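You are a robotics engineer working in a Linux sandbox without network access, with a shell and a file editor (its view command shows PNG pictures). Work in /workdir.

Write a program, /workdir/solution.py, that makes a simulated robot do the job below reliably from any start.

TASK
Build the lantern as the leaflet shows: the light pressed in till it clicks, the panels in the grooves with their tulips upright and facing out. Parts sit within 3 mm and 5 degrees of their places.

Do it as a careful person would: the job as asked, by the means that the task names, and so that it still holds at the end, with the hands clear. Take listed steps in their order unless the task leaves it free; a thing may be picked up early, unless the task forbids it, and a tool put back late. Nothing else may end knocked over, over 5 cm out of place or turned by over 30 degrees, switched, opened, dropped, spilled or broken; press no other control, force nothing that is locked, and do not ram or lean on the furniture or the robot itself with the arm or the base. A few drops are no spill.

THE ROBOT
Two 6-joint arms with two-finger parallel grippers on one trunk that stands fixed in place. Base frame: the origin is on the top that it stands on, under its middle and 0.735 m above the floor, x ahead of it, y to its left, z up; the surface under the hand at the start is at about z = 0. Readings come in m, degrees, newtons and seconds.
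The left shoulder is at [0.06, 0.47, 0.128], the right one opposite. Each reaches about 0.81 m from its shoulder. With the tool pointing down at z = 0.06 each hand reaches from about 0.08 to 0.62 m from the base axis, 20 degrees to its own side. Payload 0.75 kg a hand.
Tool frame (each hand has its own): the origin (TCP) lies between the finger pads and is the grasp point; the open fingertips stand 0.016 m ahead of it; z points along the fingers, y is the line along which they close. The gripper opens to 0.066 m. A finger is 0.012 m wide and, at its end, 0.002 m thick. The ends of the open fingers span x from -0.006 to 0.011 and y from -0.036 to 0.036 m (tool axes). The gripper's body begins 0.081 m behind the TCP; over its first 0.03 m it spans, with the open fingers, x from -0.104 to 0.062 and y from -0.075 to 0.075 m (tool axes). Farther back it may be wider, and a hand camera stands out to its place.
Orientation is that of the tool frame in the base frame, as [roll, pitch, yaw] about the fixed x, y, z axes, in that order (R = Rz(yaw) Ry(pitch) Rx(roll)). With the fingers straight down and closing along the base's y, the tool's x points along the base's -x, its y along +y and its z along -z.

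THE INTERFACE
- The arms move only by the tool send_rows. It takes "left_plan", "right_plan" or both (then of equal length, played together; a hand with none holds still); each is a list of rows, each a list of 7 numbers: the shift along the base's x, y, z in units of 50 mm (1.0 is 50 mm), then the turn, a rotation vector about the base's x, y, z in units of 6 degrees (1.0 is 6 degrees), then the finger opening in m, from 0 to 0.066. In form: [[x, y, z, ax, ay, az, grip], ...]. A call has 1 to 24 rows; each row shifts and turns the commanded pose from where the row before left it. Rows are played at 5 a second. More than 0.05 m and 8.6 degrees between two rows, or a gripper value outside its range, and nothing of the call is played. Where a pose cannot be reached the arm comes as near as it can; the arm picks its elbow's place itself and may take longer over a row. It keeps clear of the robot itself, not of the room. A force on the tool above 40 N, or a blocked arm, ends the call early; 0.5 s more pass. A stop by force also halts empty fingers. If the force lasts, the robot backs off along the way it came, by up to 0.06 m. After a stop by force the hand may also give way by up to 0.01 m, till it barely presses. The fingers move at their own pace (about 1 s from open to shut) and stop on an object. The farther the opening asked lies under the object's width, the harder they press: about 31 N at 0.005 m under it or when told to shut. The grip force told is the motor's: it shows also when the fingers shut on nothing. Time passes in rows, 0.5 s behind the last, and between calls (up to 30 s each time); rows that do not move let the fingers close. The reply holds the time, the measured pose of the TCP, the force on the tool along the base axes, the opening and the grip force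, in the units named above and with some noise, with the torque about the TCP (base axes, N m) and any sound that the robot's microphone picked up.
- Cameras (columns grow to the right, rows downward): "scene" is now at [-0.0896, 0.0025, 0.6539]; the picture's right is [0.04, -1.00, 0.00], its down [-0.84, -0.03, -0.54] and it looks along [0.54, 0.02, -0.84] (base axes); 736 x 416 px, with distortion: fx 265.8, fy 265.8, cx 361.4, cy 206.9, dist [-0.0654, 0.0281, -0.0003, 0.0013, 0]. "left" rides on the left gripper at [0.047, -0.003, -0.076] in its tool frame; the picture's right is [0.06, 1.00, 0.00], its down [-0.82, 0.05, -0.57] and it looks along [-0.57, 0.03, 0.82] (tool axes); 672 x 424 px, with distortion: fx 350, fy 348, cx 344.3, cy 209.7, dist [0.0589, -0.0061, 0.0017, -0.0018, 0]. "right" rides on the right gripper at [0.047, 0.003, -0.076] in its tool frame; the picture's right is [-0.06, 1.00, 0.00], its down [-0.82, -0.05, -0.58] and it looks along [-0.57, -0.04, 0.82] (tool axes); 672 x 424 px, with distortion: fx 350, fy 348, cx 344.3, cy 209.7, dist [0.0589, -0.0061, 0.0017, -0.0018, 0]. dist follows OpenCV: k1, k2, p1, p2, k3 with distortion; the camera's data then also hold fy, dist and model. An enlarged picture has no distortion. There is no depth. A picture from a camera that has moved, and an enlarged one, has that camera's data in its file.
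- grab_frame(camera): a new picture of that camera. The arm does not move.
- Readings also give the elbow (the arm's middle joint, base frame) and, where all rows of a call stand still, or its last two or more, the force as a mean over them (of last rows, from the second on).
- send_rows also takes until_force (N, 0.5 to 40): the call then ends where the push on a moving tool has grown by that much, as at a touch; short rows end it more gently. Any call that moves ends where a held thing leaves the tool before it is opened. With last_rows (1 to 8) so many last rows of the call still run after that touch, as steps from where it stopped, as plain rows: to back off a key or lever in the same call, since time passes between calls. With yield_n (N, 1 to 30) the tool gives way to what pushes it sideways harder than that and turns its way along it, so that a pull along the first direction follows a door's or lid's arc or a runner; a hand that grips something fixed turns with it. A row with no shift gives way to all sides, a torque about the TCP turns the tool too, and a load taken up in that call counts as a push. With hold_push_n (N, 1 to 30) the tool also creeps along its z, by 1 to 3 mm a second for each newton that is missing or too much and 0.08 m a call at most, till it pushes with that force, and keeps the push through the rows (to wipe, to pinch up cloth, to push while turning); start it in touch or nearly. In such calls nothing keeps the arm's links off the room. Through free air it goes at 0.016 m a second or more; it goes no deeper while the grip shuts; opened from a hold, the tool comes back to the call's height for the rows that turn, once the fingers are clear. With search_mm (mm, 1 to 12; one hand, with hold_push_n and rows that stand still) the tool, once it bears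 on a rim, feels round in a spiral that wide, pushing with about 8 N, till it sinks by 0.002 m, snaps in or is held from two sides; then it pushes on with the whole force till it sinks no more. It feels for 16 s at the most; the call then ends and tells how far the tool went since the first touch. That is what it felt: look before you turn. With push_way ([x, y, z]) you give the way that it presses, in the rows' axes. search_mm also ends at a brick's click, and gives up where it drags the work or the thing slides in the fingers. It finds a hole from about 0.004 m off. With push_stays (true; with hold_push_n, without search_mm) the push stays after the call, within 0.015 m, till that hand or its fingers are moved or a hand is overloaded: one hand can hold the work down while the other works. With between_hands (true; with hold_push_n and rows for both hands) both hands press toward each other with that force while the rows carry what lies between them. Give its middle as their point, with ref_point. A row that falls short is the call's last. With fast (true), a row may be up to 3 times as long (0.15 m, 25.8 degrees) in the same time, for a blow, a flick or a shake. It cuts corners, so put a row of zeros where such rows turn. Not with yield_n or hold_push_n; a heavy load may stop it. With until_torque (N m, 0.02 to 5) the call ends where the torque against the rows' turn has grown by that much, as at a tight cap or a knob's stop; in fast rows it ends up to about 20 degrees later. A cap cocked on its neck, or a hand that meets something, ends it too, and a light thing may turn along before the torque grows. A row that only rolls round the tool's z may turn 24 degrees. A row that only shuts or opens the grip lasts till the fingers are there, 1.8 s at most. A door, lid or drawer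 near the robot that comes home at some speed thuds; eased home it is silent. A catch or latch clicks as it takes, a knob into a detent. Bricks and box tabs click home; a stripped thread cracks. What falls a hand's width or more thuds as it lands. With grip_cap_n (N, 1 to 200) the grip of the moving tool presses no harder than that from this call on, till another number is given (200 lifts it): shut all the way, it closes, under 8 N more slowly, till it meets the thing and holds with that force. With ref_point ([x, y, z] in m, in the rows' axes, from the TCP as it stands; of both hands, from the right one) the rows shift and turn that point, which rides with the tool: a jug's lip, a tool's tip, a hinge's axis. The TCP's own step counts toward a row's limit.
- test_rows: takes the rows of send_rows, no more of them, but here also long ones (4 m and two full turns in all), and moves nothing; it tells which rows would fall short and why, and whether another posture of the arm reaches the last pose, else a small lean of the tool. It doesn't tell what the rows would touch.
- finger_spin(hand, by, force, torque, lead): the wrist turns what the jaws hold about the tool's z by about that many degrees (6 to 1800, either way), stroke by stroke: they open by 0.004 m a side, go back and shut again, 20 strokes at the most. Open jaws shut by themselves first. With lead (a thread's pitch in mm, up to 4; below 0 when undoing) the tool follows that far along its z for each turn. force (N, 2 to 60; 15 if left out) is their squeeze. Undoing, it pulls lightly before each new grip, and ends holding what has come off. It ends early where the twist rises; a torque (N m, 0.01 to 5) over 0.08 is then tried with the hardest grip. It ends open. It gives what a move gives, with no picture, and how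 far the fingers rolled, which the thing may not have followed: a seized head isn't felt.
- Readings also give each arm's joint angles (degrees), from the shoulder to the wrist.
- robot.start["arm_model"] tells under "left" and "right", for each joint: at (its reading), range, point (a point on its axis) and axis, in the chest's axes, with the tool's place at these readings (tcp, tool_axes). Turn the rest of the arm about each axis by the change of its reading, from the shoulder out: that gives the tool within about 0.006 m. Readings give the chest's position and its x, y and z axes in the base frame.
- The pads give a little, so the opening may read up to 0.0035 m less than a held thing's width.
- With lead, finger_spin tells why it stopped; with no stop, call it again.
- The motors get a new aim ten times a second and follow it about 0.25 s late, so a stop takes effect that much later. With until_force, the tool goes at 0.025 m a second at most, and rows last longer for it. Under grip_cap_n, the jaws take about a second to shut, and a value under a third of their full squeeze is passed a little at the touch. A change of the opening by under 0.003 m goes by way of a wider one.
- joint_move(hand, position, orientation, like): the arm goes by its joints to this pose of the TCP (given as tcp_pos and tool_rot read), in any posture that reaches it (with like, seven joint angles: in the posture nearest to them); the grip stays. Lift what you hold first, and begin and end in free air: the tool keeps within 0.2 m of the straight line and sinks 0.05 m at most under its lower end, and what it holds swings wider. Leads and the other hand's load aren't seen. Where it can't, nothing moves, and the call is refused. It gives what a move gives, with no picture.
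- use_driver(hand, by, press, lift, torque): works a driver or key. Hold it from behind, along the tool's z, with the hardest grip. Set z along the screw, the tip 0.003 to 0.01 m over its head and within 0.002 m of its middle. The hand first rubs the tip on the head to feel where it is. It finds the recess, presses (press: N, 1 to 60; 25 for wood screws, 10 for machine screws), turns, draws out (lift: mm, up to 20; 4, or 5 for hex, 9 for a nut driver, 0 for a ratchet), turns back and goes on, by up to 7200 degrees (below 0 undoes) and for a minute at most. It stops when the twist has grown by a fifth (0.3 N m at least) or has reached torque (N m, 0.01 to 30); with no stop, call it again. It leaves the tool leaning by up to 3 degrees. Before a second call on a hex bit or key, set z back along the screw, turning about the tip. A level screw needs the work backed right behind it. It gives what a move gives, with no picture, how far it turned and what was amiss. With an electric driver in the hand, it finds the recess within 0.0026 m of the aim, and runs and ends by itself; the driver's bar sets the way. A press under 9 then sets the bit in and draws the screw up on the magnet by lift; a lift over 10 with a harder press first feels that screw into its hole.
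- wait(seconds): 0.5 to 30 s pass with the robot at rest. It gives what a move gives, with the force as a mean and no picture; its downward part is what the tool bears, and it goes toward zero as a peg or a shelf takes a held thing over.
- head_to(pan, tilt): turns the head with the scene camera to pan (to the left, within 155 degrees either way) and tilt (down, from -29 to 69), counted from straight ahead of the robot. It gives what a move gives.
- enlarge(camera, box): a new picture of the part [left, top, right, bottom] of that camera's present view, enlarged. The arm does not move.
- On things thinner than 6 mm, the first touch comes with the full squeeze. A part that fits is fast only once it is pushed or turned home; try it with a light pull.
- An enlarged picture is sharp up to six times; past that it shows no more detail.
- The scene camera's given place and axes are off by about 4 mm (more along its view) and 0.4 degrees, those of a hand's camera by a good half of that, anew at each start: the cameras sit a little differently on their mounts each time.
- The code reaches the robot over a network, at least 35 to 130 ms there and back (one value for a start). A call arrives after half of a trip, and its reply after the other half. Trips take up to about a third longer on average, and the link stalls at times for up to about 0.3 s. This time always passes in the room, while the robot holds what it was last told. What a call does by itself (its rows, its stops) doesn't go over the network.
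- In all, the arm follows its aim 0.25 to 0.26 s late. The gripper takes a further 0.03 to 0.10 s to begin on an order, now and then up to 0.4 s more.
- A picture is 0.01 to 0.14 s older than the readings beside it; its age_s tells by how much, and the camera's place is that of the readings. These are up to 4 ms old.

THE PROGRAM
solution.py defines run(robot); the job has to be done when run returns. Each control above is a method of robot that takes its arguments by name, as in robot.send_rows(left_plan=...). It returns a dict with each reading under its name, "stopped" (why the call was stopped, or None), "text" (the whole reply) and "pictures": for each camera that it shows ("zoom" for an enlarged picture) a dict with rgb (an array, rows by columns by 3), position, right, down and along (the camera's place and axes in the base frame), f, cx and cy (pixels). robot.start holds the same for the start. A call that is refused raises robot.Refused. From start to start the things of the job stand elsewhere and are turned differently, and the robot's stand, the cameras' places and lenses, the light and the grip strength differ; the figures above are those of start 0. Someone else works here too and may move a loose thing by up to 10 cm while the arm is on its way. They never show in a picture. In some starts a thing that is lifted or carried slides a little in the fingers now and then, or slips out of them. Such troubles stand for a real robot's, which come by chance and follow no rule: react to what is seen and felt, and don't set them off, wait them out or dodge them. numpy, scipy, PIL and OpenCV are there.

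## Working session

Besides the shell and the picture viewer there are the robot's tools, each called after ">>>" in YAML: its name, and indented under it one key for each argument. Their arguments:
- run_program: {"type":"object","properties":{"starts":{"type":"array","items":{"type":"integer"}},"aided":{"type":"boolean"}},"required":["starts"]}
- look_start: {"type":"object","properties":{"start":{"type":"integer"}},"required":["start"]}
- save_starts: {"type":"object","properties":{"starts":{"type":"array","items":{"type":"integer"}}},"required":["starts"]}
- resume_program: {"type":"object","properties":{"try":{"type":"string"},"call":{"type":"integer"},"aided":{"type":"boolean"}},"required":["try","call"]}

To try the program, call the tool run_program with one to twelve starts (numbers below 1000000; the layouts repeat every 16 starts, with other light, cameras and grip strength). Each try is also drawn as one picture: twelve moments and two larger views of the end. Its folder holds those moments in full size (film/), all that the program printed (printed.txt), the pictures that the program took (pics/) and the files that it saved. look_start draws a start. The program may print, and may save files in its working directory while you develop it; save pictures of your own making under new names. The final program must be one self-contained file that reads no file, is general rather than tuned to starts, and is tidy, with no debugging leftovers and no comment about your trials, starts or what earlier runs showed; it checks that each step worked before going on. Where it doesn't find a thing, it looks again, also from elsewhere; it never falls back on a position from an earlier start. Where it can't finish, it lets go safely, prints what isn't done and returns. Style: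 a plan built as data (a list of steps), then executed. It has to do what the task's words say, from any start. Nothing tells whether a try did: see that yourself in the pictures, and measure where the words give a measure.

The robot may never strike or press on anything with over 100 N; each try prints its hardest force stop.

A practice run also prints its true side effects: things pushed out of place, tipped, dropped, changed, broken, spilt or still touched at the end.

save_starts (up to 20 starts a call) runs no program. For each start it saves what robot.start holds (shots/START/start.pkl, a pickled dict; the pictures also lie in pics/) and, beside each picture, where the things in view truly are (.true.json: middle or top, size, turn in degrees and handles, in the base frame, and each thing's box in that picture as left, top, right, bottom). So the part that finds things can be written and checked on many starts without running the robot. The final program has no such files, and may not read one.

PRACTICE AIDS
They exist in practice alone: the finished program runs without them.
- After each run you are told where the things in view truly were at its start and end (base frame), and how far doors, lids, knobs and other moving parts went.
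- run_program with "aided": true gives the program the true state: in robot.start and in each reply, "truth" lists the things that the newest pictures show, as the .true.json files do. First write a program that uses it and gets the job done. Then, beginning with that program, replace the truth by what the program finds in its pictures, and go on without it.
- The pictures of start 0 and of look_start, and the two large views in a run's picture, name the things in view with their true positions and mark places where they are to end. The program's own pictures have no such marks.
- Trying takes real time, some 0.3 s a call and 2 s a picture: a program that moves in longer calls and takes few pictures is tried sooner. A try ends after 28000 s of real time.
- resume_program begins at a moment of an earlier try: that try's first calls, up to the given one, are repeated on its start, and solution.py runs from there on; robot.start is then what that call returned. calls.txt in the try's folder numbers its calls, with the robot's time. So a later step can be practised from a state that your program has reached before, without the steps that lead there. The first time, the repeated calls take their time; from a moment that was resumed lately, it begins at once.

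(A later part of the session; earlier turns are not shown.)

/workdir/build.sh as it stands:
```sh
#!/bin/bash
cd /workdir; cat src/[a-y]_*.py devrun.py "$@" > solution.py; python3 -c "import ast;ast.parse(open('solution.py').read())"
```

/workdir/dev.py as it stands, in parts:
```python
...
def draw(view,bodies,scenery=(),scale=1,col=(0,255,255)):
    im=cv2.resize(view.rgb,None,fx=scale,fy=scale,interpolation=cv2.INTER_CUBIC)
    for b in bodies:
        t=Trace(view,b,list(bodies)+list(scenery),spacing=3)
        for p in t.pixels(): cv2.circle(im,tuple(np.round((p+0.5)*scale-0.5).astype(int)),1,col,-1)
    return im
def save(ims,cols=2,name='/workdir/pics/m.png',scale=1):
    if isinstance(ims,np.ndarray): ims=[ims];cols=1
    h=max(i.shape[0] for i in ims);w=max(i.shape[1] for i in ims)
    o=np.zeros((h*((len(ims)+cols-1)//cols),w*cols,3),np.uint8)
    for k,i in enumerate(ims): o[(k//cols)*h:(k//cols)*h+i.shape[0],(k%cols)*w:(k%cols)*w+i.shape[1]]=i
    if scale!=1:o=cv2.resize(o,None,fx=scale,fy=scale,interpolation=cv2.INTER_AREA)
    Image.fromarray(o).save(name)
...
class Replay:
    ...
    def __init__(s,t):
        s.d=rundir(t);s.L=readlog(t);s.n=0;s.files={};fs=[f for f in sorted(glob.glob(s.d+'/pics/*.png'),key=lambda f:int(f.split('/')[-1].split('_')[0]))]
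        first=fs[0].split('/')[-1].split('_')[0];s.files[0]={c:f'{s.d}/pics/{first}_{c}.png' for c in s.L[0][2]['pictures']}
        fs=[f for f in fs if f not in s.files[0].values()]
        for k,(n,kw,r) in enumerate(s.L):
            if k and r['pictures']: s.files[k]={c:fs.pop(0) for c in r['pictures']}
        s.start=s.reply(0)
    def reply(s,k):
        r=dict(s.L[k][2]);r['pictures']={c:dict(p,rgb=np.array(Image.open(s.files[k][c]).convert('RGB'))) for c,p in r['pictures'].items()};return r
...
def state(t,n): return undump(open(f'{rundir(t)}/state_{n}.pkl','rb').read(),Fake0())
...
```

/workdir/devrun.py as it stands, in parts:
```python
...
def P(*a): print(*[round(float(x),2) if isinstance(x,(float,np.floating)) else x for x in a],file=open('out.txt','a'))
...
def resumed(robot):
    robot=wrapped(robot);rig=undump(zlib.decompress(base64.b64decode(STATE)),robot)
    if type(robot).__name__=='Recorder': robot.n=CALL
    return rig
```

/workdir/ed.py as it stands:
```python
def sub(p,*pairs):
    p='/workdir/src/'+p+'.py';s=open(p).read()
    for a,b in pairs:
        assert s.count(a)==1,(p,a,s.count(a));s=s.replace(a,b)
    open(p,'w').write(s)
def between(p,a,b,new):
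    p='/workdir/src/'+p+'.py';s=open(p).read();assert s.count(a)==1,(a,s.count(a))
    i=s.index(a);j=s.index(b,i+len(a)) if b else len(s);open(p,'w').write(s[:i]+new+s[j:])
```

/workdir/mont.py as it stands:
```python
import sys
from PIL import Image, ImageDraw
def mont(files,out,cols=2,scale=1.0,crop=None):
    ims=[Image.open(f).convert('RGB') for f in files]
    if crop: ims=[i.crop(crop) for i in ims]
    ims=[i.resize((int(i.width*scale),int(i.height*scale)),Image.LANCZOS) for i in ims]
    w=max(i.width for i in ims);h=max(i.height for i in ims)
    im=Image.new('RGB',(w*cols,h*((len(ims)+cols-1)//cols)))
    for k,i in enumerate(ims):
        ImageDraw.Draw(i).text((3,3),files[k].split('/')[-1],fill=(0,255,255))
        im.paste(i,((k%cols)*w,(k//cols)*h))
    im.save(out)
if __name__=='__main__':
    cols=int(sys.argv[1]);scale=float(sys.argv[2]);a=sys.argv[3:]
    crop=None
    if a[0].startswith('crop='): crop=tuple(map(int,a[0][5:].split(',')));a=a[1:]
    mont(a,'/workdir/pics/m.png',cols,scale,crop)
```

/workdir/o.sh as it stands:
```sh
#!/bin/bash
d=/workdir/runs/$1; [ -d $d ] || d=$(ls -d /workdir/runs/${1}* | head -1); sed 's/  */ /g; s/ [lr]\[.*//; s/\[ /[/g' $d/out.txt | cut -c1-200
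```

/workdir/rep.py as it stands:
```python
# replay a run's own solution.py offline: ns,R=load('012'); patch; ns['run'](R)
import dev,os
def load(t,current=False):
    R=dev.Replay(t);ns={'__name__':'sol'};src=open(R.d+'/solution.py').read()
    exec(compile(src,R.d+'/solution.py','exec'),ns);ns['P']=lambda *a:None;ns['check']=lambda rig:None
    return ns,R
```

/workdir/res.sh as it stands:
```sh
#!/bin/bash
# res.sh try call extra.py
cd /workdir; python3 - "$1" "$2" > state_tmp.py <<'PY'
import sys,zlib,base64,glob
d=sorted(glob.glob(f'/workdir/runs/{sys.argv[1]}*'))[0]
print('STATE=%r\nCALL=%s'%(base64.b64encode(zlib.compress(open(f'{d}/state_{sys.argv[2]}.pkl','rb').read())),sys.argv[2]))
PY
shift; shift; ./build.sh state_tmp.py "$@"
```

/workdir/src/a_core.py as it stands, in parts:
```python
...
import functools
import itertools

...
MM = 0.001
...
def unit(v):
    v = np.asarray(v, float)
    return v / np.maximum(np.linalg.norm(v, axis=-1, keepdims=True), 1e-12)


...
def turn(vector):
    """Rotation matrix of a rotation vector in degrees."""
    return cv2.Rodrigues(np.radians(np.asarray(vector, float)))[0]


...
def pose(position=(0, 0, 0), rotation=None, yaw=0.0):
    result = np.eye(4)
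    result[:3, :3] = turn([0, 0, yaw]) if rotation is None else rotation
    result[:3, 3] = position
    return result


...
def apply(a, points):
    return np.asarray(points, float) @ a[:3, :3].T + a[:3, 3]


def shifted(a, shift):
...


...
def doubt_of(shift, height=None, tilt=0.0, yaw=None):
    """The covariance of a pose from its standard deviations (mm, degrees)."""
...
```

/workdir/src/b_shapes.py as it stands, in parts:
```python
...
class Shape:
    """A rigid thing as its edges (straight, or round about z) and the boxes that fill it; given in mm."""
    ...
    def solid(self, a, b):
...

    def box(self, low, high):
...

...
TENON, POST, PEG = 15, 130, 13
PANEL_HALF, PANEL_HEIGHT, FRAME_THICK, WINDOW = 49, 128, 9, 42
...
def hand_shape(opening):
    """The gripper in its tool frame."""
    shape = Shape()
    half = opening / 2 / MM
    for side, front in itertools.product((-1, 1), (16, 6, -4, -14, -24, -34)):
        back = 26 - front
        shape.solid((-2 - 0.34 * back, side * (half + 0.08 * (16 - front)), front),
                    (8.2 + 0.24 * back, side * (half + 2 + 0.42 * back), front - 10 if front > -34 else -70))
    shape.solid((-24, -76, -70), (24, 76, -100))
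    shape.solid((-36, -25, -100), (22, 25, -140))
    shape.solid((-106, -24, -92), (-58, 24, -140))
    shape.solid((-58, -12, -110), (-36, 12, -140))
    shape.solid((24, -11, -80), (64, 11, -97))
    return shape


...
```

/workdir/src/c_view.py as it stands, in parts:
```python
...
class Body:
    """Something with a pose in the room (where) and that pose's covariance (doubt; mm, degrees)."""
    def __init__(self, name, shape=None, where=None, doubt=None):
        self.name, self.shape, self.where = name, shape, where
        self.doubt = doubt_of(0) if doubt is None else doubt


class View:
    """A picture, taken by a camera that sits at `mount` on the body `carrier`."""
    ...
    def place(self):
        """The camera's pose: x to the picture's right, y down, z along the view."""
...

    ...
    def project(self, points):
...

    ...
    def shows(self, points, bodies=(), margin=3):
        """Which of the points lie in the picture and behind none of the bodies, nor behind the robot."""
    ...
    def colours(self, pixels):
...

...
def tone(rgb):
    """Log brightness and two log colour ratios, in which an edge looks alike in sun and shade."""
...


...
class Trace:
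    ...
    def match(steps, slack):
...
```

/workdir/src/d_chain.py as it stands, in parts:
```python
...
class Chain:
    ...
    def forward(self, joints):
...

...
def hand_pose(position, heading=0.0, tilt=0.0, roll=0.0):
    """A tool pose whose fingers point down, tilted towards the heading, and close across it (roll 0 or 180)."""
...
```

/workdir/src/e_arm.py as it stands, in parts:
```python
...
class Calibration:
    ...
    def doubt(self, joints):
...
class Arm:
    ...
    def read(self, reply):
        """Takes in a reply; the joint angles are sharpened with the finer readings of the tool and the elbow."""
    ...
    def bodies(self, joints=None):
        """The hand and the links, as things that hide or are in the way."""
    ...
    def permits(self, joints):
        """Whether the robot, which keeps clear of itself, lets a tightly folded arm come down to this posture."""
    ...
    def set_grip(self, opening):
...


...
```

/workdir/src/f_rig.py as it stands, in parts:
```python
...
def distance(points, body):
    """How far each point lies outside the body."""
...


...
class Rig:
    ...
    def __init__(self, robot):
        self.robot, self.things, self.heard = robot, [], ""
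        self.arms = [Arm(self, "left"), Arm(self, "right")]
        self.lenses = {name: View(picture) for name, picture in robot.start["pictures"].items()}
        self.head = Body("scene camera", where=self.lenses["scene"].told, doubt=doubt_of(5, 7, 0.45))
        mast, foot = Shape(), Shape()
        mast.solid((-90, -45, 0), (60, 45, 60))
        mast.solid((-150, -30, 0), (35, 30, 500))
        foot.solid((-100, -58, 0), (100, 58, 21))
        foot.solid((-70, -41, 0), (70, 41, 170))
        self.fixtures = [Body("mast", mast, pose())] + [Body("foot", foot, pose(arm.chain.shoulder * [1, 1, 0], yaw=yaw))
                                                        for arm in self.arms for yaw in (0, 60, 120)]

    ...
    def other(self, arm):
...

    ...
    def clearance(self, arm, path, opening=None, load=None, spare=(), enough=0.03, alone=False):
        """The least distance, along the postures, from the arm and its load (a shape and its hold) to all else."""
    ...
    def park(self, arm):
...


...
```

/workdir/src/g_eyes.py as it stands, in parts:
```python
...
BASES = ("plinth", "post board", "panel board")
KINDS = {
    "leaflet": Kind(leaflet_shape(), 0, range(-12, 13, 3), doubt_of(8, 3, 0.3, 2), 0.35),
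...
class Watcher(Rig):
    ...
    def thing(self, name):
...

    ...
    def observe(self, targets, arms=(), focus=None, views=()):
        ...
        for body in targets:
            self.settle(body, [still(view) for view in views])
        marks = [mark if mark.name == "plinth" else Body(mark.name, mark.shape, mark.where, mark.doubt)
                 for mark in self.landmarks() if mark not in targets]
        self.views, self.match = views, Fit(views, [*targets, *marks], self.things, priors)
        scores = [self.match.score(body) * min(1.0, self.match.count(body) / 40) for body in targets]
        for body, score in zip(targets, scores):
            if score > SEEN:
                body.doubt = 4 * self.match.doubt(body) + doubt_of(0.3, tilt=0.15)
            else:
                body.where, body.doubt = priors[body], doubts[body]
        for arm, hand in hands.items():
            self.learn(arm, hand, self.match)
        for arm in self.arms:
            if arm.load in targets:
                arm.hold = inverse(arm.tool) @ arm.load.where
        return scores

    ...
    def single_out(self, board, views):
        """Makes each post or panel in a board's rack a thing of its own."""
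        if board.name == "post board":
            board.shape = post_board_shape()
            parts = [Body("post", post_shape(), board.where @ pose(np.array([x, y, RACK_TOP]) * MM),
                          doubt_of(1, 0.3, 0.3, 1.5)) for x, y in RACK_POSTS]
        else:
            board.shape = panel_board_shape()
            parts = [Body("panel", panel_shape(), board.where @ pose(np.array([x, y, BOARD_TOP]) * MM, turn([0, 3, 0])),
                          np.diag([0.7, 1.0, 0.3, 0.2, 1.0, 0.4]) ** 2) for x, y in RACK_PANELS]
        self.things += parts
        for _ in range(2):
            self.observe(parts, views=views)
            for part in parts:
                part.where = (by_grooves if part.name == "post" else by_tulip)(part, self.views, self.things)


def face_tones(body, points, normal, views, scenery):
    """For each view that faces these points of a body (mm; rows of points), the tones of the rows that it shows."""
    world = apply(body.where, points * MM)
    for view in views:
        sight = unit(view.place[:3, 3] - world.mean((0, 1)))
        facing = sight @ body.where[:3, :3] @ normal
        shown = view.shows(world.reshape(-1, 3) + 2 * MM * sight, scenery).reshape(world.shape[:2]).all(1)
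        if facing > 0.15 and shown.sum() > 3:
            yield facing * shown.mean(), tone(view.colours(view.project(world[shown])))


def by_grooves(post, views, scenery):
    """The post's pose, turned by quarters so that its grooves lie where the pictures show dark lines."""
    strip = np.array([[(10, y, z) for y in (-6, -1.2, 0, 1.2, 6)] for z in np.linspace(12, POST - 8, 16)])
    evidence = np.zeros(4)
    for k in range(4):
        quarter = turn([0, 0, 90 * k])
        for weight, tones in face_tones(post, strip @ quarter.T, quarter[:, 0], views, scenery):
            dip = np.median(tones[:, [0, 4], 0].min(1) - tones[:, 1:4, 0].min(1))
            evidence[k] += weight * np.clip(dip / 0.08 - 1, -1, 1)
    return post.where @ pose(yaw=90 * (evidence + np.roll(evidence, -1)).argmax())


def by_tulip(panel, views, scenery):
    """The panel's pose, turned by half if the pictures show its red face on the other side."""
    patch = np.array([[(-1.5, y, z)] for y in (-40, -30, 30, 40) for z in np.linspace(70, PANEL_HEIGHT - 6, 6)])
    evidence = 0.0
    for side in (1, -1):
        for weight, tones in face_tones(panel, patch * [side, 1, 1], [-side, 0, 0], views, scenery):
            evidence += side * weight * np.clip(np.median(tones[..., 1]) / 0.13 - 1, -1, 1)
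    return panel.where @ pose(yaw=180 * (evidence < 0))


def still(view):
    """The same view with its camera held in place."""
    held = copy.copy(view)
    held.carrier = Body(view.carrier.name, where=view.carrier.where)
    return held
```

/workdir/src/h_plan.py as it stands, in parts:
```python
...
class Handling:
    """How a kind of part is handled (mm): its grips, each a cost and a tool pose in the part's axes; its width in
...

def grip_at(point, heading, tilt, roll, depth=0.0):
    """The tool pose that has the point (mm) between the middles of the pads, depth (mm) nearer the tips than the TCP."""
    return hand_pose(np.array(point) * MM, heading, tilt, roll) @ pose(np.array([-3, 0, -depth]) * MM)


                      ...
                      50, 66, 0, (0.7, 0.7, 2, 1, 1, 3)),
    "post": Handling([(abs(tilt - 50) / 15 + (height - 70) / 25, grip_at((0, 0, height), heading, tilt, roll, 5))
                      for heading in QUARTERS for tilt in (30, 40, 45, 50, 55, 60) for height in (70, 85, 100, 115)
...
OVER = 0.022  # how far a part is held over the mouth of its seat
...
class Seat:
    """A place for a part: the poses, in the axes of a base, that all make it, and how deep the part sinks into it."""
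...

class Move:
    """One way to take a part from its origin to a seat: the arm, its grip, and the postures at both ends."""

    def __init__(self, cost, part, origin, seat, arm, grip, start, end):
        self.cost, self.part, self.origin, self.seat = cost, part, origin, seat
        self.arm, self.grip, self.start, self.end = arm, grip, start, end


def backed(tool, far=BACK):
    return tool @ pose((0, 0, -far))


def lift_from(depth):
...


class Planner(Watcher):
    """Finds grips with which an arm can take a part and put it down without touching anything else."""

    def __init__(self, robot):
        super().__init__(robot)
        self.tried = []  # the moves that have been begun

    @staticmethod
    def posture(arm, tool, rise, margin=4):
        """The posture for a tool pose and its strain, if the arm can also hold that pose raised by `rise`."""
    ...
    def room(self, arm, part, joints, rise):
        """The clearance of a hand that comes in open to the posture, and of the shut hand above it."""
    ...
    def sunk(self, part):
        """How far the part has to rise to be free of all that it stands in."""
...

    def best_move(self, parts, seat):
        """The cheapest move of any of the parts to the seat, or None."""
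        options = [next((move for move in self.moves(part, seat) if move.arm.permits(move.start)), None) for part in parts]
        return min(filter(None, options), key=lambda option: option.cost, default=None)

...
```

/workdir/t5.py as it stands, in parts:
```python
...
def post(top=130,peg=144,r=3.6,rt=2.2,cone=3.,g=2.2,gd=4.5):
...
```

```bash
cd /workdir && cat > e2.py <<'E'
def run(robot):
    rig=resumed(robot);part=rig.thing('light');arm=rig.arms[1];rig.park(arm)
    for real,op in ((.066,.066),(.066,.057),(.057,.057)):
      arm.set_grip(real);arm.grip=op
      for z in (13,17):
        o=[]
        for h in (157.5,165,172.5,277.5):
          o.append(str(h))
          for t in (15,30,42,55):
            g=grip_at((0,0,z),h,t,180*(h<200),12);q,s=rig.posture(arm,part.where@g,.03)
            o.append('-' if q is None else 'Y' if arm.permits(q) else 'n')
        P(real,op,z,*o)
E
./res.sh 023_start49 45 e2.py
```

```text
(no output)
```

>>> resume_program:
  try: "023_start49"
  call: 45
  aided: true

```text
start 49: the program ran to its end; ended at 97 s after 100 calls; force stops 0; side effects: none; picture: runs/024_start49/film.png
truly, at the start (base frame, m): lantern plinth middle [0.216, -0.025, 0.014], turned -90.0 degrees; grooved post middle [0.161, 0.351, 0.089], turned 0.0 degrees; tulip panel middle [0.164, -0.245, 0.073], turned -90.0 degrees; grooved post middle [0.161, 0.287, 0.089], turned 0.0 degrees; tulip panel middle [0.234, -0.245, 0.073], turned -90.0 degrees; grooved post middle [0.161, 0.223, 0.089], turned 180.0 degrees; tulip panel middle [0.304, -0.245, 0.073], turned -90.0 degrees; grooved post middle [0.161, 0.159, 0.089], turned -90.0 degrees; tulip panel middle [0.374, -0.245, 0.073], turned -90.0 degrees; top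 frame middle [0.311, 0.255, 0.026], turned -90.0 degrees; lantern lid middle [0.338, -0.457, 0.025], turned 66.0 degrees; puck light middle [0.149, -0.358, 0.023], turned 121.0 degrees; lantern leaflet middle [0.526, 0.065, 0.133], turned -91.0 degrees; post board middle [0.266, 0.255, 0.013], turned -90.0 degrees; panel board middle [0.266, -0.305, 0.013], turned -90.0 degrees
truly, at the end (base frame, m): lantern plinth middle [0.216, -0.025, 0.014], turned -90.0 degrees; grooved post middle [0.161, 0.351, 0.089], turned 0.0 degrees; tulip panel middle [0.164, -0.245, 0.073], turned -90.0 degrees; grooved post middle [0.161, 0.287, 0.089], turned 0.0 degrees; tulip panel middle [0.234, -0.245, 0.073], turned -90.0 degrees; grooved post middle [0.161, 0.223, 0.089], turned 180.0 degrees; tulip panel middle [0.304, -0.245, 0.073], turned -90.0 degrees; grooved post middle [0.161, 0.159, 0.089], turned -90.0 degrees; tulip panel middle [0.374, -0.245, 0.073], turned -90.0 degrees; top frame middle [0.311, 0.255, 0.026], turned -90.0 degrees; lantern lid middle [0.338, -0.457, 0.025], turned 66.0 degrees; puck light middle [0.149, -0.358, 0.023], turned 121.0 degrees; panel board middle [0.266, -0.305, 0.013], turned -90.0 degrees; post board middle [0.266, 0.255, 0.013], turned -90.0 degrees
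```

```bash
cd /workdir && cat runs/024*/out.txt; ls runs/023_start50/o0[1-4]*; python3 mont.py 1 0.9 runs/023_start50/o027.jpg
```

```text
0.07 0.07 13 157.5 n n n n 165 n n n n 172.5 n n n n 277.5 n Y Y Y
0.07 0.07 17 157.5 n n n n 165 n n n n 172.5 n n n n 277.5 n Y Y Y
0.07 0.06 13 157.5 n n n n 165 n n n n 172.5 n n n n 277.5 n Y Y Y
0.07 0.06 17 157.5 n n n n 165 n n n n 172.5 n n n n 277.5 n Y Y Y
0.06 0.06 13 157.5 n n n n 165 n n n n 172.5 n n n n 277.5 n Y Y Y
0.06 0.06 17 157.5 n n n n 165 n n n n 172.5 n n n n 277.5 Y Y Y Y
runs/023_start50/o015.jpg
runs/023_start50/o016.jpg
runs/023_start50/o017.jpg
runs/023_start50/o026.jpg
runs/023_start50/o027.jpg
runs/023_start50/o036.jpg
runs/023_start50/o037.jpg
runs/023_start50/o042.jpg
runs/023_start50/o046.jpg
```

View /workdir/pics/m.png

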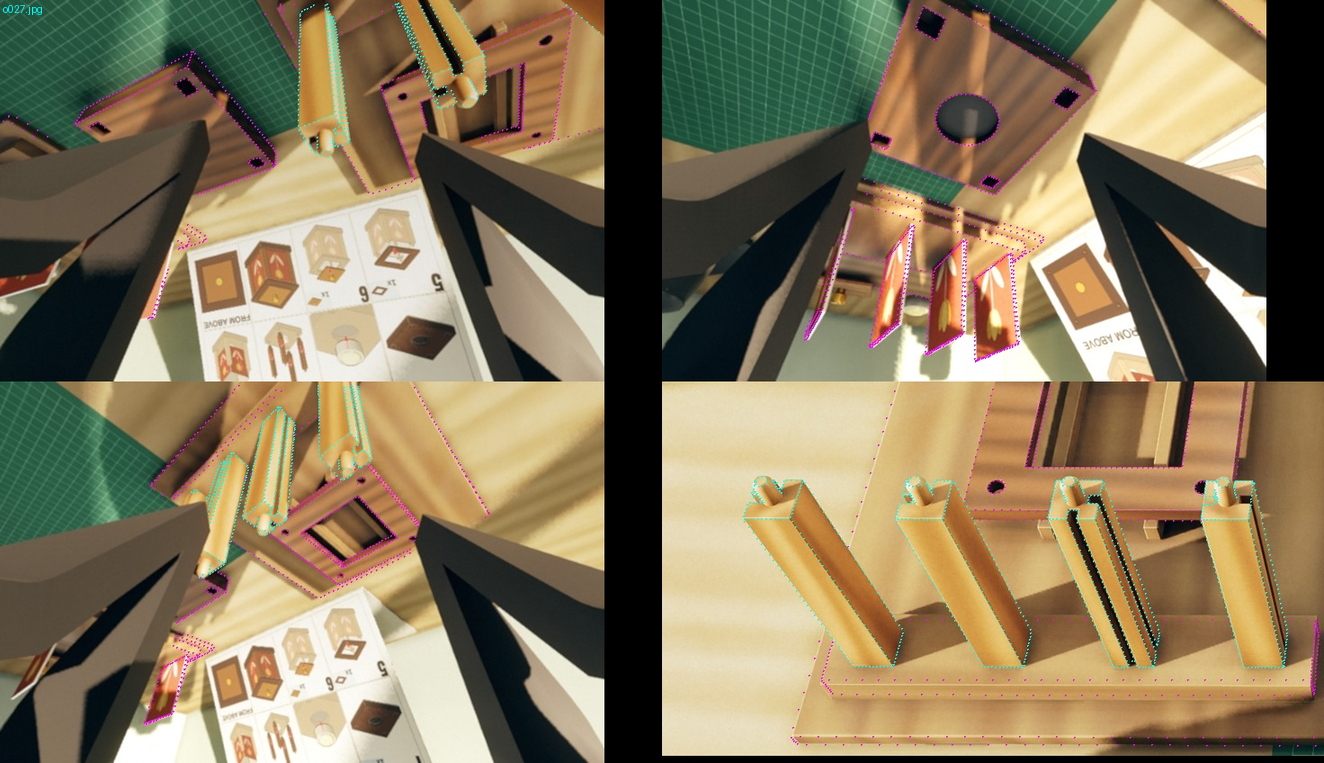

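```bash
cd /workdir && cat > t22.py <<'E'
import rep,sys,numpy as np
for t in sys.argv[1:]:
  ns,R=rep.load(t);old=ns['by_grooves'];g=ns;cnt=[0]
  def bg(post,views,scenery):
    strip = np.array([[(10, y, z) for y in (-6, -1.2, 0, 1.2, 6)] for z in np.linspace(12, 122, 16)]);o=[]
    for k in range(4):
        q=g['turn']([0,0,90*k])
        for i,v in enumerate(views):
          for w,tones in g['face_tones'](post,strip@q.T,q[:,0],[v],scenery):
            o.append('%d:v%d w%.2f d%.2f'%(g['wrap'](90*k+g['yaw_of'](post.where)+.5),i,w,np.median(tones[:, [0, 4], 0].min(1) - tones[:, 1:4, 0].min(1))))
    r=old(post,views,scenery);print(round(g['yaw_of'](r)),' | '.join(o));cnt[0]+=1
    if cnt[0]==8: raise SystemExit
    return r
  ns['by_grooves']=bg
  try: ns['run'](R)
  except SystemExit: pass
E
python3 t22.py 023_start50; ./o.sh 023_start50 | sed -n '/near left post/,/left panel/p'
```

```text
0 -179:v0 w0.44 d-0.13 | -179:v3 w0.51 d-0.13
179 89:v2 w0.51 d-0.05 | 179:v0 w0.19 d1.40 | 179:v2 w0.12 d-0.05 | 179:v3 w0.49 d1.36 | -90:v3 w0.25 d0.92
-1 89:v2 w0.40 d0.41 | 179:v2 w0.28 d0.02 | 179:v3 w0.48 d0.02 | -90:v3 w0.33 d0.03
-1 89:v2 w0.08 d0.27 | 179:v2 w0.15 d-0.13 | 179:v3 w0.47 d-0.11 | -90:v3 w0.40 d-0.09
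0 -179:v0 w0.43 d-0.13 | -179:v3 w0.50 d-0.13
179 179:v0 w0.19 d1.41 | 179:v2 w0.12 d-0.05 | 179:v3 w0.49 d1.35 | -90:v3 w0.24 d0.95 | 89:v2 w0.51 d-0.04
-1 89:v2 w0.40 d0.41 | 179:v2 w0.28 d0.02 | 179:v3 w0.48 d0.02 | -90:v3 w0.33 d0.04
-1 89:v2 w0.08 d0.28 | 179:v2 w0.15 d-0.14 | 179:v3 w0.46 d-0.11 | -90:v3 w0.40 d-0.10
STEP stand the near left post
take post left 2.0 [78. 10. 112. -46. 60. 108.] [60. 18. 100. 38. 32. -51.]
 obs 263 post 0.78 [-0.1 -0.1 -0.2 -0. 0.1 0.2]
 trim 265 [-1.1 -0.6 0.7] -> [-0.3 0.6 -0.8] [0.4 -0.5 0.3] 2
 obs 271 post 0.80 [0. -0.5 0.2 -0.6 0. 0.3]
 obs 276 plinth 0.80 [0.1 0.2 0. -0. -0. 0.1] 0.1s
 obs 280 post 0.94 [0.2 -0.4 0.5 0.2 -0.3 -1. ]
 trim 281 [0.9 -0.7 2.9] -> [-0.3 0.5 1.7] [0.1 -0.2 -0.5] 1
 obs 286 post 0.93 [0.4 -0.1 0.2 -0. 0.1 -0.1]
 obs 290 post 0.89 [0.2 1.1 -0.5 0.6 -0.2 0. ]
 stab [0.6 -0.3 -0.7 0.4 0.1 0.1] [-2.4 5.2 5.9]
 trim 291 [1.7 0.3 -0.5] -> [-0.4 -0. -0.3] [-0.2 -0.1 -0.1] 2
 obs 297 post 0.93 [-0.1 0. 0.2 0.3 -0.1 -0.2]
 obs 301 post 0.88 [0.5 -0.8 -0.6 -0.7 -0.4 -0.3]
 stab [-0.3 -0.4 -7. -0. -0.1 -0. ] [-3.3 4.2 0.5]
 push -1.0 [0.2 -0.3 0.2 -0.3 -0.1 -0. ] [-0.6 -2.2 3.3]
 obs 309 post 0.90 [0.2 0.3 0.2 -0.1 -0. 0.1]
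 DONE [0.4 0.4 0.2 -0. 0. -0. ] heard: snap
state 309 305 MB
STEP slide in the left panel
```

```bash
cd /workdir && cat > t23.py <<'E'
from dev import *
R=Replay('023_start49');rig=state('023_start49',111);ims=[]
for k in (102,617):
  while R.L[k][1].get('camera')!='scene': k+=1
  j=k
  while 'right_tcp_pos' not in R.L[j][2]: j-=1
  a=rig.arms[1];a.read(R.L[j][2])
  v=View(list(R.reply(k)['pictures'].values())[0],rig.head)
  bs=[]
  for b in [a.bodies()[0]]+[b for b in rig.fixtures if b.name=='foot'][3:]:
    s=Shape()
    for lo,hi in b.shape.solids/MM: s.box(lo,hi)
    bs.append(Body('x',s,shifted(b.where,np.array([5,3,0])*MM*(b.name=='foot'))))
  v.rgb=(255*(v.rgb/255)**.5).astype(np.uint8)
  ims.append(draw(v,bs,scale=1.5))
save(ims,1)
E
python3 t23.py
```

```text
(no output)
```

View /workdir/pics/m.png

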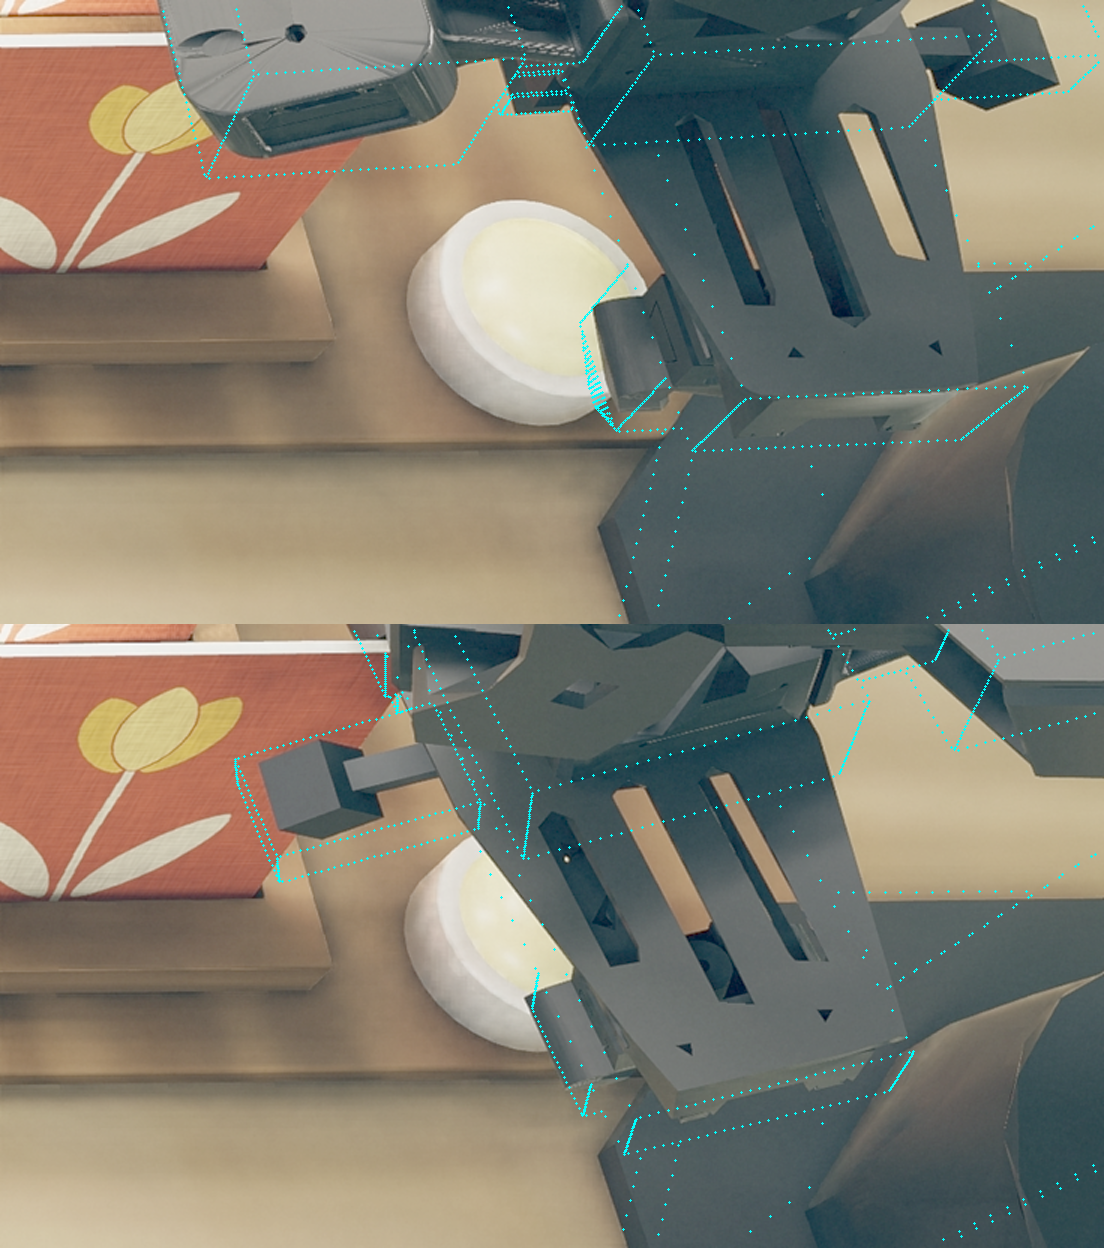

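```bash
cd /workdir && python3 - <<'E'
from ed import *
sub('b_shapes',('''    shape.solid((-106, -24, -92), (-58, 24, -140))
''','''    shape.solid((-106, -17, -92), (-58, 17, -140))
    shape.solid((-99, -24, -92), (-65, 24, -140))
'''))
E
cat > t21.py <<'E'
from dev import *
rig=state('023_start49',45);a=rig.arms[1];part=rig.thing('light')
feet=[b for b in rig.fixtures if b.name=='foot'][3:]
plate=Shape();plate.solid((-100,-58,0),(100,58,21));col=Shape();col.solid((-58,-34,0),(58,34,170))
for b in feet: b.shape=col;b.where=shifted(b.where,np.array([5,3,0])*MM)
pl=[Body('p',plate,shifted(b.where,-np.array([5,3,0])*MM)) for b in feet]
o=[]
for h,t,r,lean,z in itertools.product(np.arange(180,300,7.5),(-8,0,8,15,22,30),(0,180),(-14,-7,0,7,14),(15,)):
    g=pose(np.array([0,0,z])*MM,turn(lean*turn([0,0,h])[:,0]))@grip_at((0,0,0),h,t,r,12)
    q,_=rig.posture(a,part.where@g,.03)
    if q is None: continue
    w=apply(a.chain.forward(q),hand_shape(.066).skin);d=np.min([distance(w,b) for b in pl],0).min()
    if d<.009: continue
    c=rig.clearance(a,[q],.066,spare=[part,*feet],alone=True)
    if c>.003: o.append((round(c*1e3,1),round(rig.room(a,part,q,.03)*1e3,1),round(d*1e3,1),h,t,r,lean,q.round()))
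for x in sorted(o,key=lambda x:-x[1])[:30]: print(*x)
print('lean0');
for x in sorted(o,key=lambda x:-x[0]):
    if x[6]==0: print(*x)
E
time python3 t21.py
```

```text
10.0 8.6 12.7 277.5 15 0 0 [ 63. -18. 150.  -9.  61. 150.]
7.1 6.9 11.9 285.0 0 0 -7 [ 45. -24. 153.   5.  57. 116.]
7.1 6.9 10.1 292.5 0 180 -7 [ 48. -23. 152.   4.  57. -68.]
7.1 6.8 9.9 292.5 0 0 -7 [ 46. -23. 153.   4.  57. 110.]
6.0 5.8 18.0 270.0 -8 0 -7 [ 35. -29. 157.  14.  54. 116.]
6.0 5.8 14.5 277.5 -8 0 -7 [ 35. -28. 156.  13.  55. 109.]
6.0 5.8 11.6 285.0 -8 0 -7 [ 35. -26. 156.  13.  55. 102.]
6.1 5.8 12.2 285.0 8 0 -7 [ 53. -20. 150.  -2.  60. 128.]
6.0 5.8 9.3 292.5 -8 0 -7 [ 36. -25. 155.  12.  56.  96.]
6.1 5.8 10.4 292.5 8 0 -7 [ 55. -20. 151.  -3.  60. 123.]
7.5 5.2 9.2 285.0 15 0 7 [ 71. -22. 154. -16.  59. 156.]
5.3 5.1 34.7 240.0 15 0 -7 [ 46. -15. 148.   4.  64. 162.]
5.3 5.1 30.3 247.5 15 0 -7 [ 48. -15. 147.   2.  64. 158.]
7.6 4.6 9.8 285.0 15 0 0 [ 64. -19. 151. -10.  60. 145.]
4.4 4.1 15.3 210.0 0 180 -7 [ 41. -30. 157.   9.  52.   5.]
4.4 4.1 21.9 262.5 0 0 -7 [ 42. -26. 154.   7.  56. 135.]
5.3 3.9 25.8 225.0 15 0 7 [  57.  -15.  148.   -3.   64. -166.]
4.0 3.9 31.4 247.5 -8 180 -7 [ 37. -32. 159.  13.  51. -39.]
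5.3 3.8 12.6 285.0 15 0 -7 [ 59. -15. 148.  -6.  63. 136.]
3.8 3.7 16.6 270.0 8 0 0 [ 57. -23. 153.  -4.  57. 149.]
6.5 3.7 12.8 277.5 15 180 7 [ 71. -19. 152. -14.  59. -18.]
3.8 3.6 9.9 277.5 15 180 14 [ 78. -21. 154. -20.  59.  -5.]
5.3 3.5 29.8 232.5 15 0 -7 [ 44. -15. 148.   6.  63. 167.]
3.2 3.1 16.1 270.0 15 0 0 [ 61. -18. 150.  -7.  62. 155.]
3.3 3.0 14.0 270.0 15 180 14 [ 76. -19. 153. -19.  60.  -1.]
3.0 2.9 26.9 255.0 -8 180 -7 [ 37. -31. 158.  14.  52. -47.]
6.0 2.9 21.8 262.5 -8 0 -7 [ 35. -31. 158.  14.  53. 123.]
7.7 2.8 12.2 277.5 15 0 7 [ 70. -21. 153. -14.  60. 161.]
10.8 2.7 13.1 277.5 8 0 0 [ 58. -24. 153.  -5.  57. 143.]
7.7 2.6 10.5 285.0 8 180 0 [ 60. -23. 153.  -6.  56. -42.]
lean0
10.8 -8.8 21.3 217.5 8 0 0 [  49.  -22.  152.    3.   58. -171.]
10.8 2.7 13.1 277.5 8 0 0 [ 58. -24. 153.  -5.  57. 143.]
10.8 -0.7 10.1 285.0 8 0 0 [ 59. -24. 154.  -6.  57. 137.]
10.7 -2.8 10.7 285.0 -8 0 0 [ 39. -33. 159.  10.  51. 108.]
10.3 -13.1 11.2 285.0 0 180 0 [ 52. -29. 156.   1.  53. -54.]
10.0 8.6 12.7 277.5 15 0 0 [ 63. -18. 150.  -9.  61. 150.]
9.9 -12.8 10.7 285.0 0 0 0 [ 50. -29. 156.   1.  53. 124.]
9.6 -5.3 17.2 210.0 8 0 0 [  48.  -23.  152.    4.   58. -165.]
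9.5 -5.6 12.4 277.5 -8 0 0 [ 40. -34. 160.   9.  51. 116.]
9.4 -13.2 13.7 277.5 0 0 0 [ 50. -30. 156.   1.  53. 132.]
8.4 -5.3 11.3 285.0 -8 180 0 [ 42. -33. 159.  10.  51. -70.]
7.7 2.6 10.5 285.0 8 180 0 [ 60. -23. 153.  -6.  56. -42.]
7.6 4.6 9.8 285.0 15 0 0 [ 64. -19. 151. -10.  60. 145.]
6.9 -23.1 20.3 217.5 0 0 0 [  51.  -30.  157.    1.   53. -167.]
6.8 -16.3 11.0 195.0 0 0 0 [  52.  -30.  157.    1.   53. -144.]
6.8 -16.3 14.2 202.5 0 0 0 [  52.  -30.  157.    1.   53. -152.]
6.8 -16.4 16.9 210.0 0 0 0 [  52.  -30.  157.    1.   53. -160.]
5.8 -24.9 34.2 240.0 0 0 0 [ 51. -30. 157.   1.  53. 170.]
5.2 -13.6 16.9 270.0 0 0 0 [ 50. -30. 156.   1.  53. 139.]
4.8 -14.4 24.4 255.0 0 0 0 [ 51. -30. 157.   1.  53. 154.]
4.4 -14.0 20.3 262.5 0 0 0 [ 50. -30. 157.   1.  53. 147.]
4.4 -11.9 15.0 270.0 -8 0 0 [ 42. -35. 160.   9.  50. 126.]
4.0 -20.4 29.1 247.5 0 0 0 [ 51. -30. 157.   1.  53. 162.]
3.9 -9.8 11.8 195.0 0 180 0 [ 51. -28. 156.   1.  53.  35.]
3.9 -9.8 15.0 202.5 0 180 0 [ 51. -28. 156.   1.  53.  27.]
3.8 -0.6 13.6 202.5 8 0 0 [  47.  -23.  153.    5.   58. -159.]
3.8 3.7 16.6 270.0 8 0 0 [ 57. -23. 153.  -4.  57. 149.]
3.2 3.1 16.1 270.0 15 0 0 [ 61. -18. 150.  -7.  62. 155.]
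real	0m8.859s
user	0m8.988s
sys	0m0.060s
```

```bash
cd /workdir && python3 - <<'E'
from ed import *
sub('a_core',('import itertools','import heapq\nimport itertools'))
sub('f_rig',('(-70, -41, 0), (70, 41, 170)','(-60, -35, 0), (60, 35, 170)'))
between('h_plan','''def grip_at(''','''    "post": Handling(''','''def grip_at(point, heading, tilt, roll, depth=0.0, lean=0.0):
    """The tool pose that has the point (mm) between the middles of the pads, depth (mm) nearer the tips than the TCP."""
    leaning = pose(np.array(point) * MM, turn(lean * turn([0, 0, heading])[:, 0]))
    return leaning @ hand_pose((0, 0, 0), heading, tilt, roll) @ pose(np.array([-3, 0, -depth]) * MM)


ROUND, QUARTERS, ROLLS = range(0, 360, 15), (0, 90, 180, 270), (0, 180)
HANDLING = {
    "light": Handling([(tilt / 15 + abs(lean) / 7, grip_at((0, 0, 13 + abs(lean) / 4), heading, tilt, roll, 12, lean))
                       for heading in np.arange(0, 360, 7.5) for tilt in (0, 8, 15, 22, 30, 42)
                       for roll in ROLLS[:1 + (tilt > 0)] for lean in (0, -7, 7)],
                      50, 66, 0, (0.7, 0.7, 2, 1, 1, 3)),
''')
between('h_plan','''class Move:''','''def backed(''','''class Move:
    """One way to take a part from its origin to a seat: the arm, its grip, and the postures at both ends."""

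    def __init__(self, cost, part, origin, seat, arm, grip):
        self.cost, self.part, self.origin, self.seat = cost, part, origin, seat
        self.arm, self.grip, self.start, self.end = arm, grip, None, None

    def __lt__(self, other):
        return self.cost < other.cost


''')
between('h_plan','''    def best_move(self''',None,'''    def costs(self, move):
        """Works out a move, yielding what each finding adds to its cost; the quick ones come first."""
        arm, part, seat = move.arm, move.part, move.seat
        lift, lower = lift_from(move.origin.depth), seat.depth + OVER
        move.start, strain = self.posture(arm, part.where @ move.grip, lift)
        yield 0.5 * strain
        yield sum(old.part is part and old.arm is arm and np.abs(old.start - move.start).max() < 8 for old in self.tried)
        ends = sorted((self.posture(arm, seat.base.where @ place @ move.grip, lower) for place in seat.places),
                      key=lambda end: end[1])
        yield ends[0][1]
        skin = hand_shape(HANDLING[part.name].opening).skin
        yield 0 if distance(apply(part.where @ move.grip, skin[skin[:, 2] < -0.06]), part).min() > 0.008 else np.inf
        yield cramp(self.room(arm, part, move.start, lift))
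        cost, move.end = min(((strain + cramp(self.room(arm, part, end, lower)), end) for end, strain in ends[:3]
                              if end is not None), key=lambda option: option[0])
        yield cost - ends[0][1]
        yield 0 if arm.permits(move.start) else np.inf

    def best_move(self, parts, seat):
        """The cheapest move of any of the parts from where it is to the seat, or None."""
        moves = []
        for part in parts:
            origin = Seat(Body("table", where=pose()), [part.where @ pose(yaw=yaw) for yaw in LOOKALIKES.get(part.name, [0])],
                          self.sunk(part))
            moves += [Move(cost, part, origin, seat, arm, grip) for arm in self.arms for cost, grip in HANDLING[part.name].grips]
        findings = {move: self.costs(move) for move in moves}
        heapq.heapify(moves)
        while moves and moves[0].cost < np.inf:
            move = heapq.heappop(moves)
            more = next(findings[move], None)
            if more is None:
                return move
            move.cost += more
            heapq.heappush(moves, move)
        return None
''')
sub('h_plan',('''class Planner(''','''def cramp(room):
    """The cost of having only this much room."""
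    return (0.012 / room - 1) * 1.2 if room > 1.5 * MM else np.inf


class Planner('''))
# which way round
between('g_eyes','''def face_tones(''','''def still(view)''','''def face_tones(body, points, normal, views, scenery):
    """For each view that faces these points of a body (mm; rows of points), the tones of the rows that it shows."""
    world = apply(body.where, points * MM)
    for view in views:
        sight = unit(view.place[:3, 3] - world.mean((0, 1)))
        facing = sight @ body.where[:3, :3] @ normal
        shown = view.shows(world.reshape(-1, 3) + 2 * MM * sight, scenery).reshape(world.shape[:2]).all(1)
        if facing > 0.07 and shown.sum() > 3:
            yield facing * shown.mean(), tone(view.colours(view.project(world[shown])))


def by_grooves(post, views, scenery):
    """For each quarter turn of the post, how well its grooves then lie where the pictures show dark lines."""
    strip = np.array([[(10, y, z) for y in (-6, -1.2, 0, 1.2, 6)] for z in np.linspace(12, POST - 8, 16)])
    evidence = np.zeros(4)
    for k in range(4):
        quarter = turn([0, 0, 90 * k])
        for weight, tones in face_tones(post, strip @ quarter.T, quarter[:, 0], views, scenery):
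            dip = np.median(tones[:, [0, 4], 0].min(1) - tones[:, 1:4, 0].min(1))
            evidence[k] += weight * np.clip(dip / 0.1 - 1, -1, 1)
    return evidence + np.roll(evidence, -1)


def by_tulip(panel, views, scenery):
    """For each half turn of the panel, how well its front then lies where the pictures show its red face."""
    patch = np.array([[(-1.5, y, z)] for y in (-40, -30, 30, 40) for z in np.linspace(70, PANEL_HEIGHT - 6, 6)])
    evidence = 0.0
    for side in (1, -1):
        for weight, tones in face_tones(panel, patch * [side, 1, 1], [-side, 0, 0], views, scenery):
            evidence += side * weight * np.clip(np.median(tones[..., 1]) / 0.13 - 1, -1, 1)
    return np.array([evidence, -evidence])


def orient(part, views, scenery):
    """Adds up what the views tell of which way round a post or panel is, and turns its pose accordingly."""
    part.evidence = part.evidence + (by_grooves if part.name == "post" else by_tulip)(part, views, scenery)
    best = part.evidence.argmax()
    part.where, part.evidence = part.where @ pose(yaw=LOOKALIKES[part.name][best]), np.roll(part.evidence, -best)


''')
sub('g_eyes',('''            self.observe(parts, views=views)
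            for part in parts:
                part.where = (by_grooves if part.name == "post" else by_tulip)(part, self.views, self.things)
''','''            self.observe(parts, views=views)
'''),
('''                body.doubt = 4 * self.match.doubt(body) + doubt_of(0.3, tilt=0.15)
''','''                body.doubt = 4 * self.match.doubt(body) + doubt_of(0.3, tilt=0.15)
                if body.name in LOOKALIKES:
                    orient(body, views, self.things)
'''),
('''KINDS = {''','''LOOKALIKES = {"post": (0, 90, 180, 270), "panel": (0, 180)}  # the turns that only a part's faces tell apart
KINDS = {'''))
sub('c_view',('''        self.doubt = doubt_of(0) if doubt is None else doubt
''','''        self.doubt = doubt_of(0) if doubt is None else doubt
        self.evidence = 0.0  # for each of the ways round that it may be
'''))
E
cat > t22.py <<'E'
# replay old run, print evidence stream using new functions
import rep,sys,dev,numpy as np
for t in sys.argv[1:]:
  ns,R=rep.load(t);ob=ns['Watcher'].observe;ev={}
  def observe(s,targets,*a,**k):
    r=ob(s,targets,*a,**k)
    for b,x in zip(targets,r):
        if b.name in dev.LOOKALIKES and x>.55:
            e=(dev.by_grooves if b.name=='post' else dev.by_tulip)(b,s.views,s.things);ev.setdefault(b,[]).append(e[0]-e[1:].max())
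    return r
  ns['Watcher'].observe=observe
  try: ns['run'](R)
  except SystemExit as e: print(e)
  print(t,R.n)
  for b,e in ev.items(): print(b.name,*['%.1f'%x for x in e[1:]])
E
(python3 t22.py 023_start56 > o1.txt 2>&1 & python3 t22.py 023_start57 > o2.txt 2>&1; wait); cat o1.txt o2.txt
```

```text
023_start56 592
post 0.3 0.4 0.2 1.0 0.9 0.3 0.8 0.0 0.1 0.1 0.4 0.3 0.3 0.0 0.0 0.0 0.0 0.0 0.0 0.0
post 1.0 0.5 0.3 0.5 0.7 0.3 0.8 0.5 0.5 0.5 0.1 0.1 0.1 0.0 0.0 0.0 0.0
post 0.7 0.4 0.3 0.2 0.2 0.2 0.5 0.0 0.4 0.0 0.0 0.0 0.0 0.2 0.2 0.2 0.0
post 0.5 0.4 0.3 0.5 0.4 0.3 0.7 0.2 0.3 0.0 0.2 0.6 0.2 0.0 0.0 0.0 0.0 0.0 0.0 0.0
panel 2.1 0.7 0.6 1.1 0.8 0.7 1.1 0.6
panel 2.6 1.1 0.9 1.1 0.8 1.1 0.1 1.1 1.2 1.7 0.2 0.1 0.6
panel 2.8 1.3 1.1 1.2 0.9 1.1 1.0 0.7
panel 3.1 1.4 1.5 3.3 0.0 1.2 1.7
023_start57 526
post 0.3 0.0 0.0 0.5 0.2 0.3 0.8 -0.0 -0.1 -0.1 0.2 0.1 0.0 -0.1 0.0 0.0 0.0
post 0.7 0.1 0.1 0.8 0.8 0.3 0.7 0.2 -0.1 -0.1 0.0 0.0 -0.0 0.0 0.0 0.0
post 0.6 0.4 0.3 0.3 0.2 0.3 0.3 0.6 0.9 0.5 0.0 0.0 0.0 0.0 -0.0 -0.0 0.0
post 0.5 0.4 0.3 0.5 0.4 0.5 0.6 0.0 0.5 0.4 0.0 0.0 0.0 0.0 0.0 0.0
panel 2.6 1.0 0.8 2.1 1.3 1.2 1.0 0.7
panel 3.2 1.1 1.0 1.9 0.0 0.0 3.6
panel 3.3 1.3 1.2 1.1 0.3 0.5 -0.4
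panel 3.5 1.4 1.4 4.2 2.2 0.2 -0.3
```

```bash
cd /workdir && cat > big.py <<'E'
import sys,glob,re
import numpy as np
for f in sorted(glob.glob(f'/workdir/runs/{sys.argv[1]}*/out.txt')):
    step='';o=[]
    for l in open(f):
        if l.startswith('STEP'): step=l[5:].strip()
        if l.startswith('  obs') and step!='find the parts':
            for m in re.finditer(r'([a-z]+) (\d\.\d\d) \[([^\]]*)\]',l):
                g=np.array(m[3].split(),float)
                if np.abs(g[:5] if m[1]=='light' else g).max()>float(sys.argv[2]) or (float(m[2])<.6 and not step.startswith('check') and m.start()<14): o.append(f'{l.split()[1]} {m[1]} {m[2]} {g.round().astype(int).tolist()}'.replace(', ',' '))
    print(f.split('/')[3],'|'.join(o))
E
python3 big.py 023 3; python3 big.py 021 3
```

```text
023_start49 153 panel 0.12 [0 0 0 0 0 0]
023_start50 344 panel 0.90 [-4 0 0 0 2 0]|468 panel 0.78 [-4 0 0 0 2 0]|538 post 0.81 [0 4 0 1 1 1]|561 post 0.84 [-1 -4 0 -1 -1 0]|575 panel 0.88 [-3 0 0 0 2 0]|697 panel 0.88 [-4 0 0 0 2 0]|820 panel 0.83 [-6 -1 0 0 3 0]|843 panel 0.81 [-4 -1 0 0 2 0]|869 panel 0.90 [-4 0 0 0 2 0]|890 panel 0.86 [-4 0 0 0 2 0]|930 panel 0.85 [-3 0 0 0 2 0]|966 panel 0.85 [-4 0 0 0 2 0]|994 panel 0.88 [-4 0 1 0 2 0]
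023_start52 
023_start53 326 panel 0.81 [0 -1 -4 0 0 0]
023_start55 
023_start56 246 post 0.89 [4 0 -1 0 -2 0]|375 panel 0.92 [-2 -3 -5 -2 0 0]
023_start57 
023_start58 187 post 0.88 [-1 0 -6 -1 0 0]|311 panel 0.79 [4 -1 -1 0 -2 0]|509 post 0.57 [-1 2 3 0 0 -1]|537 lid 0.85 [0 0 -5 0 0 -2]
021_start33 
021_start34 
021_start35 
021_start37 
021_start38 314 panel 0.72 [0 7 -3 3 0 0]|314 post 0.86 [0 0 0 -4 0 0]|324 post 0.84 [0 0 0 4 0 0]|409 panel 0.73 [0 -1 -5 1 0 0]|597 lid 0.82 [1 0 -5 0 0 -2]
021_start40 
021_start46 484 post 0.70 [1 5 0 1 0 -1]
021_start47 
```

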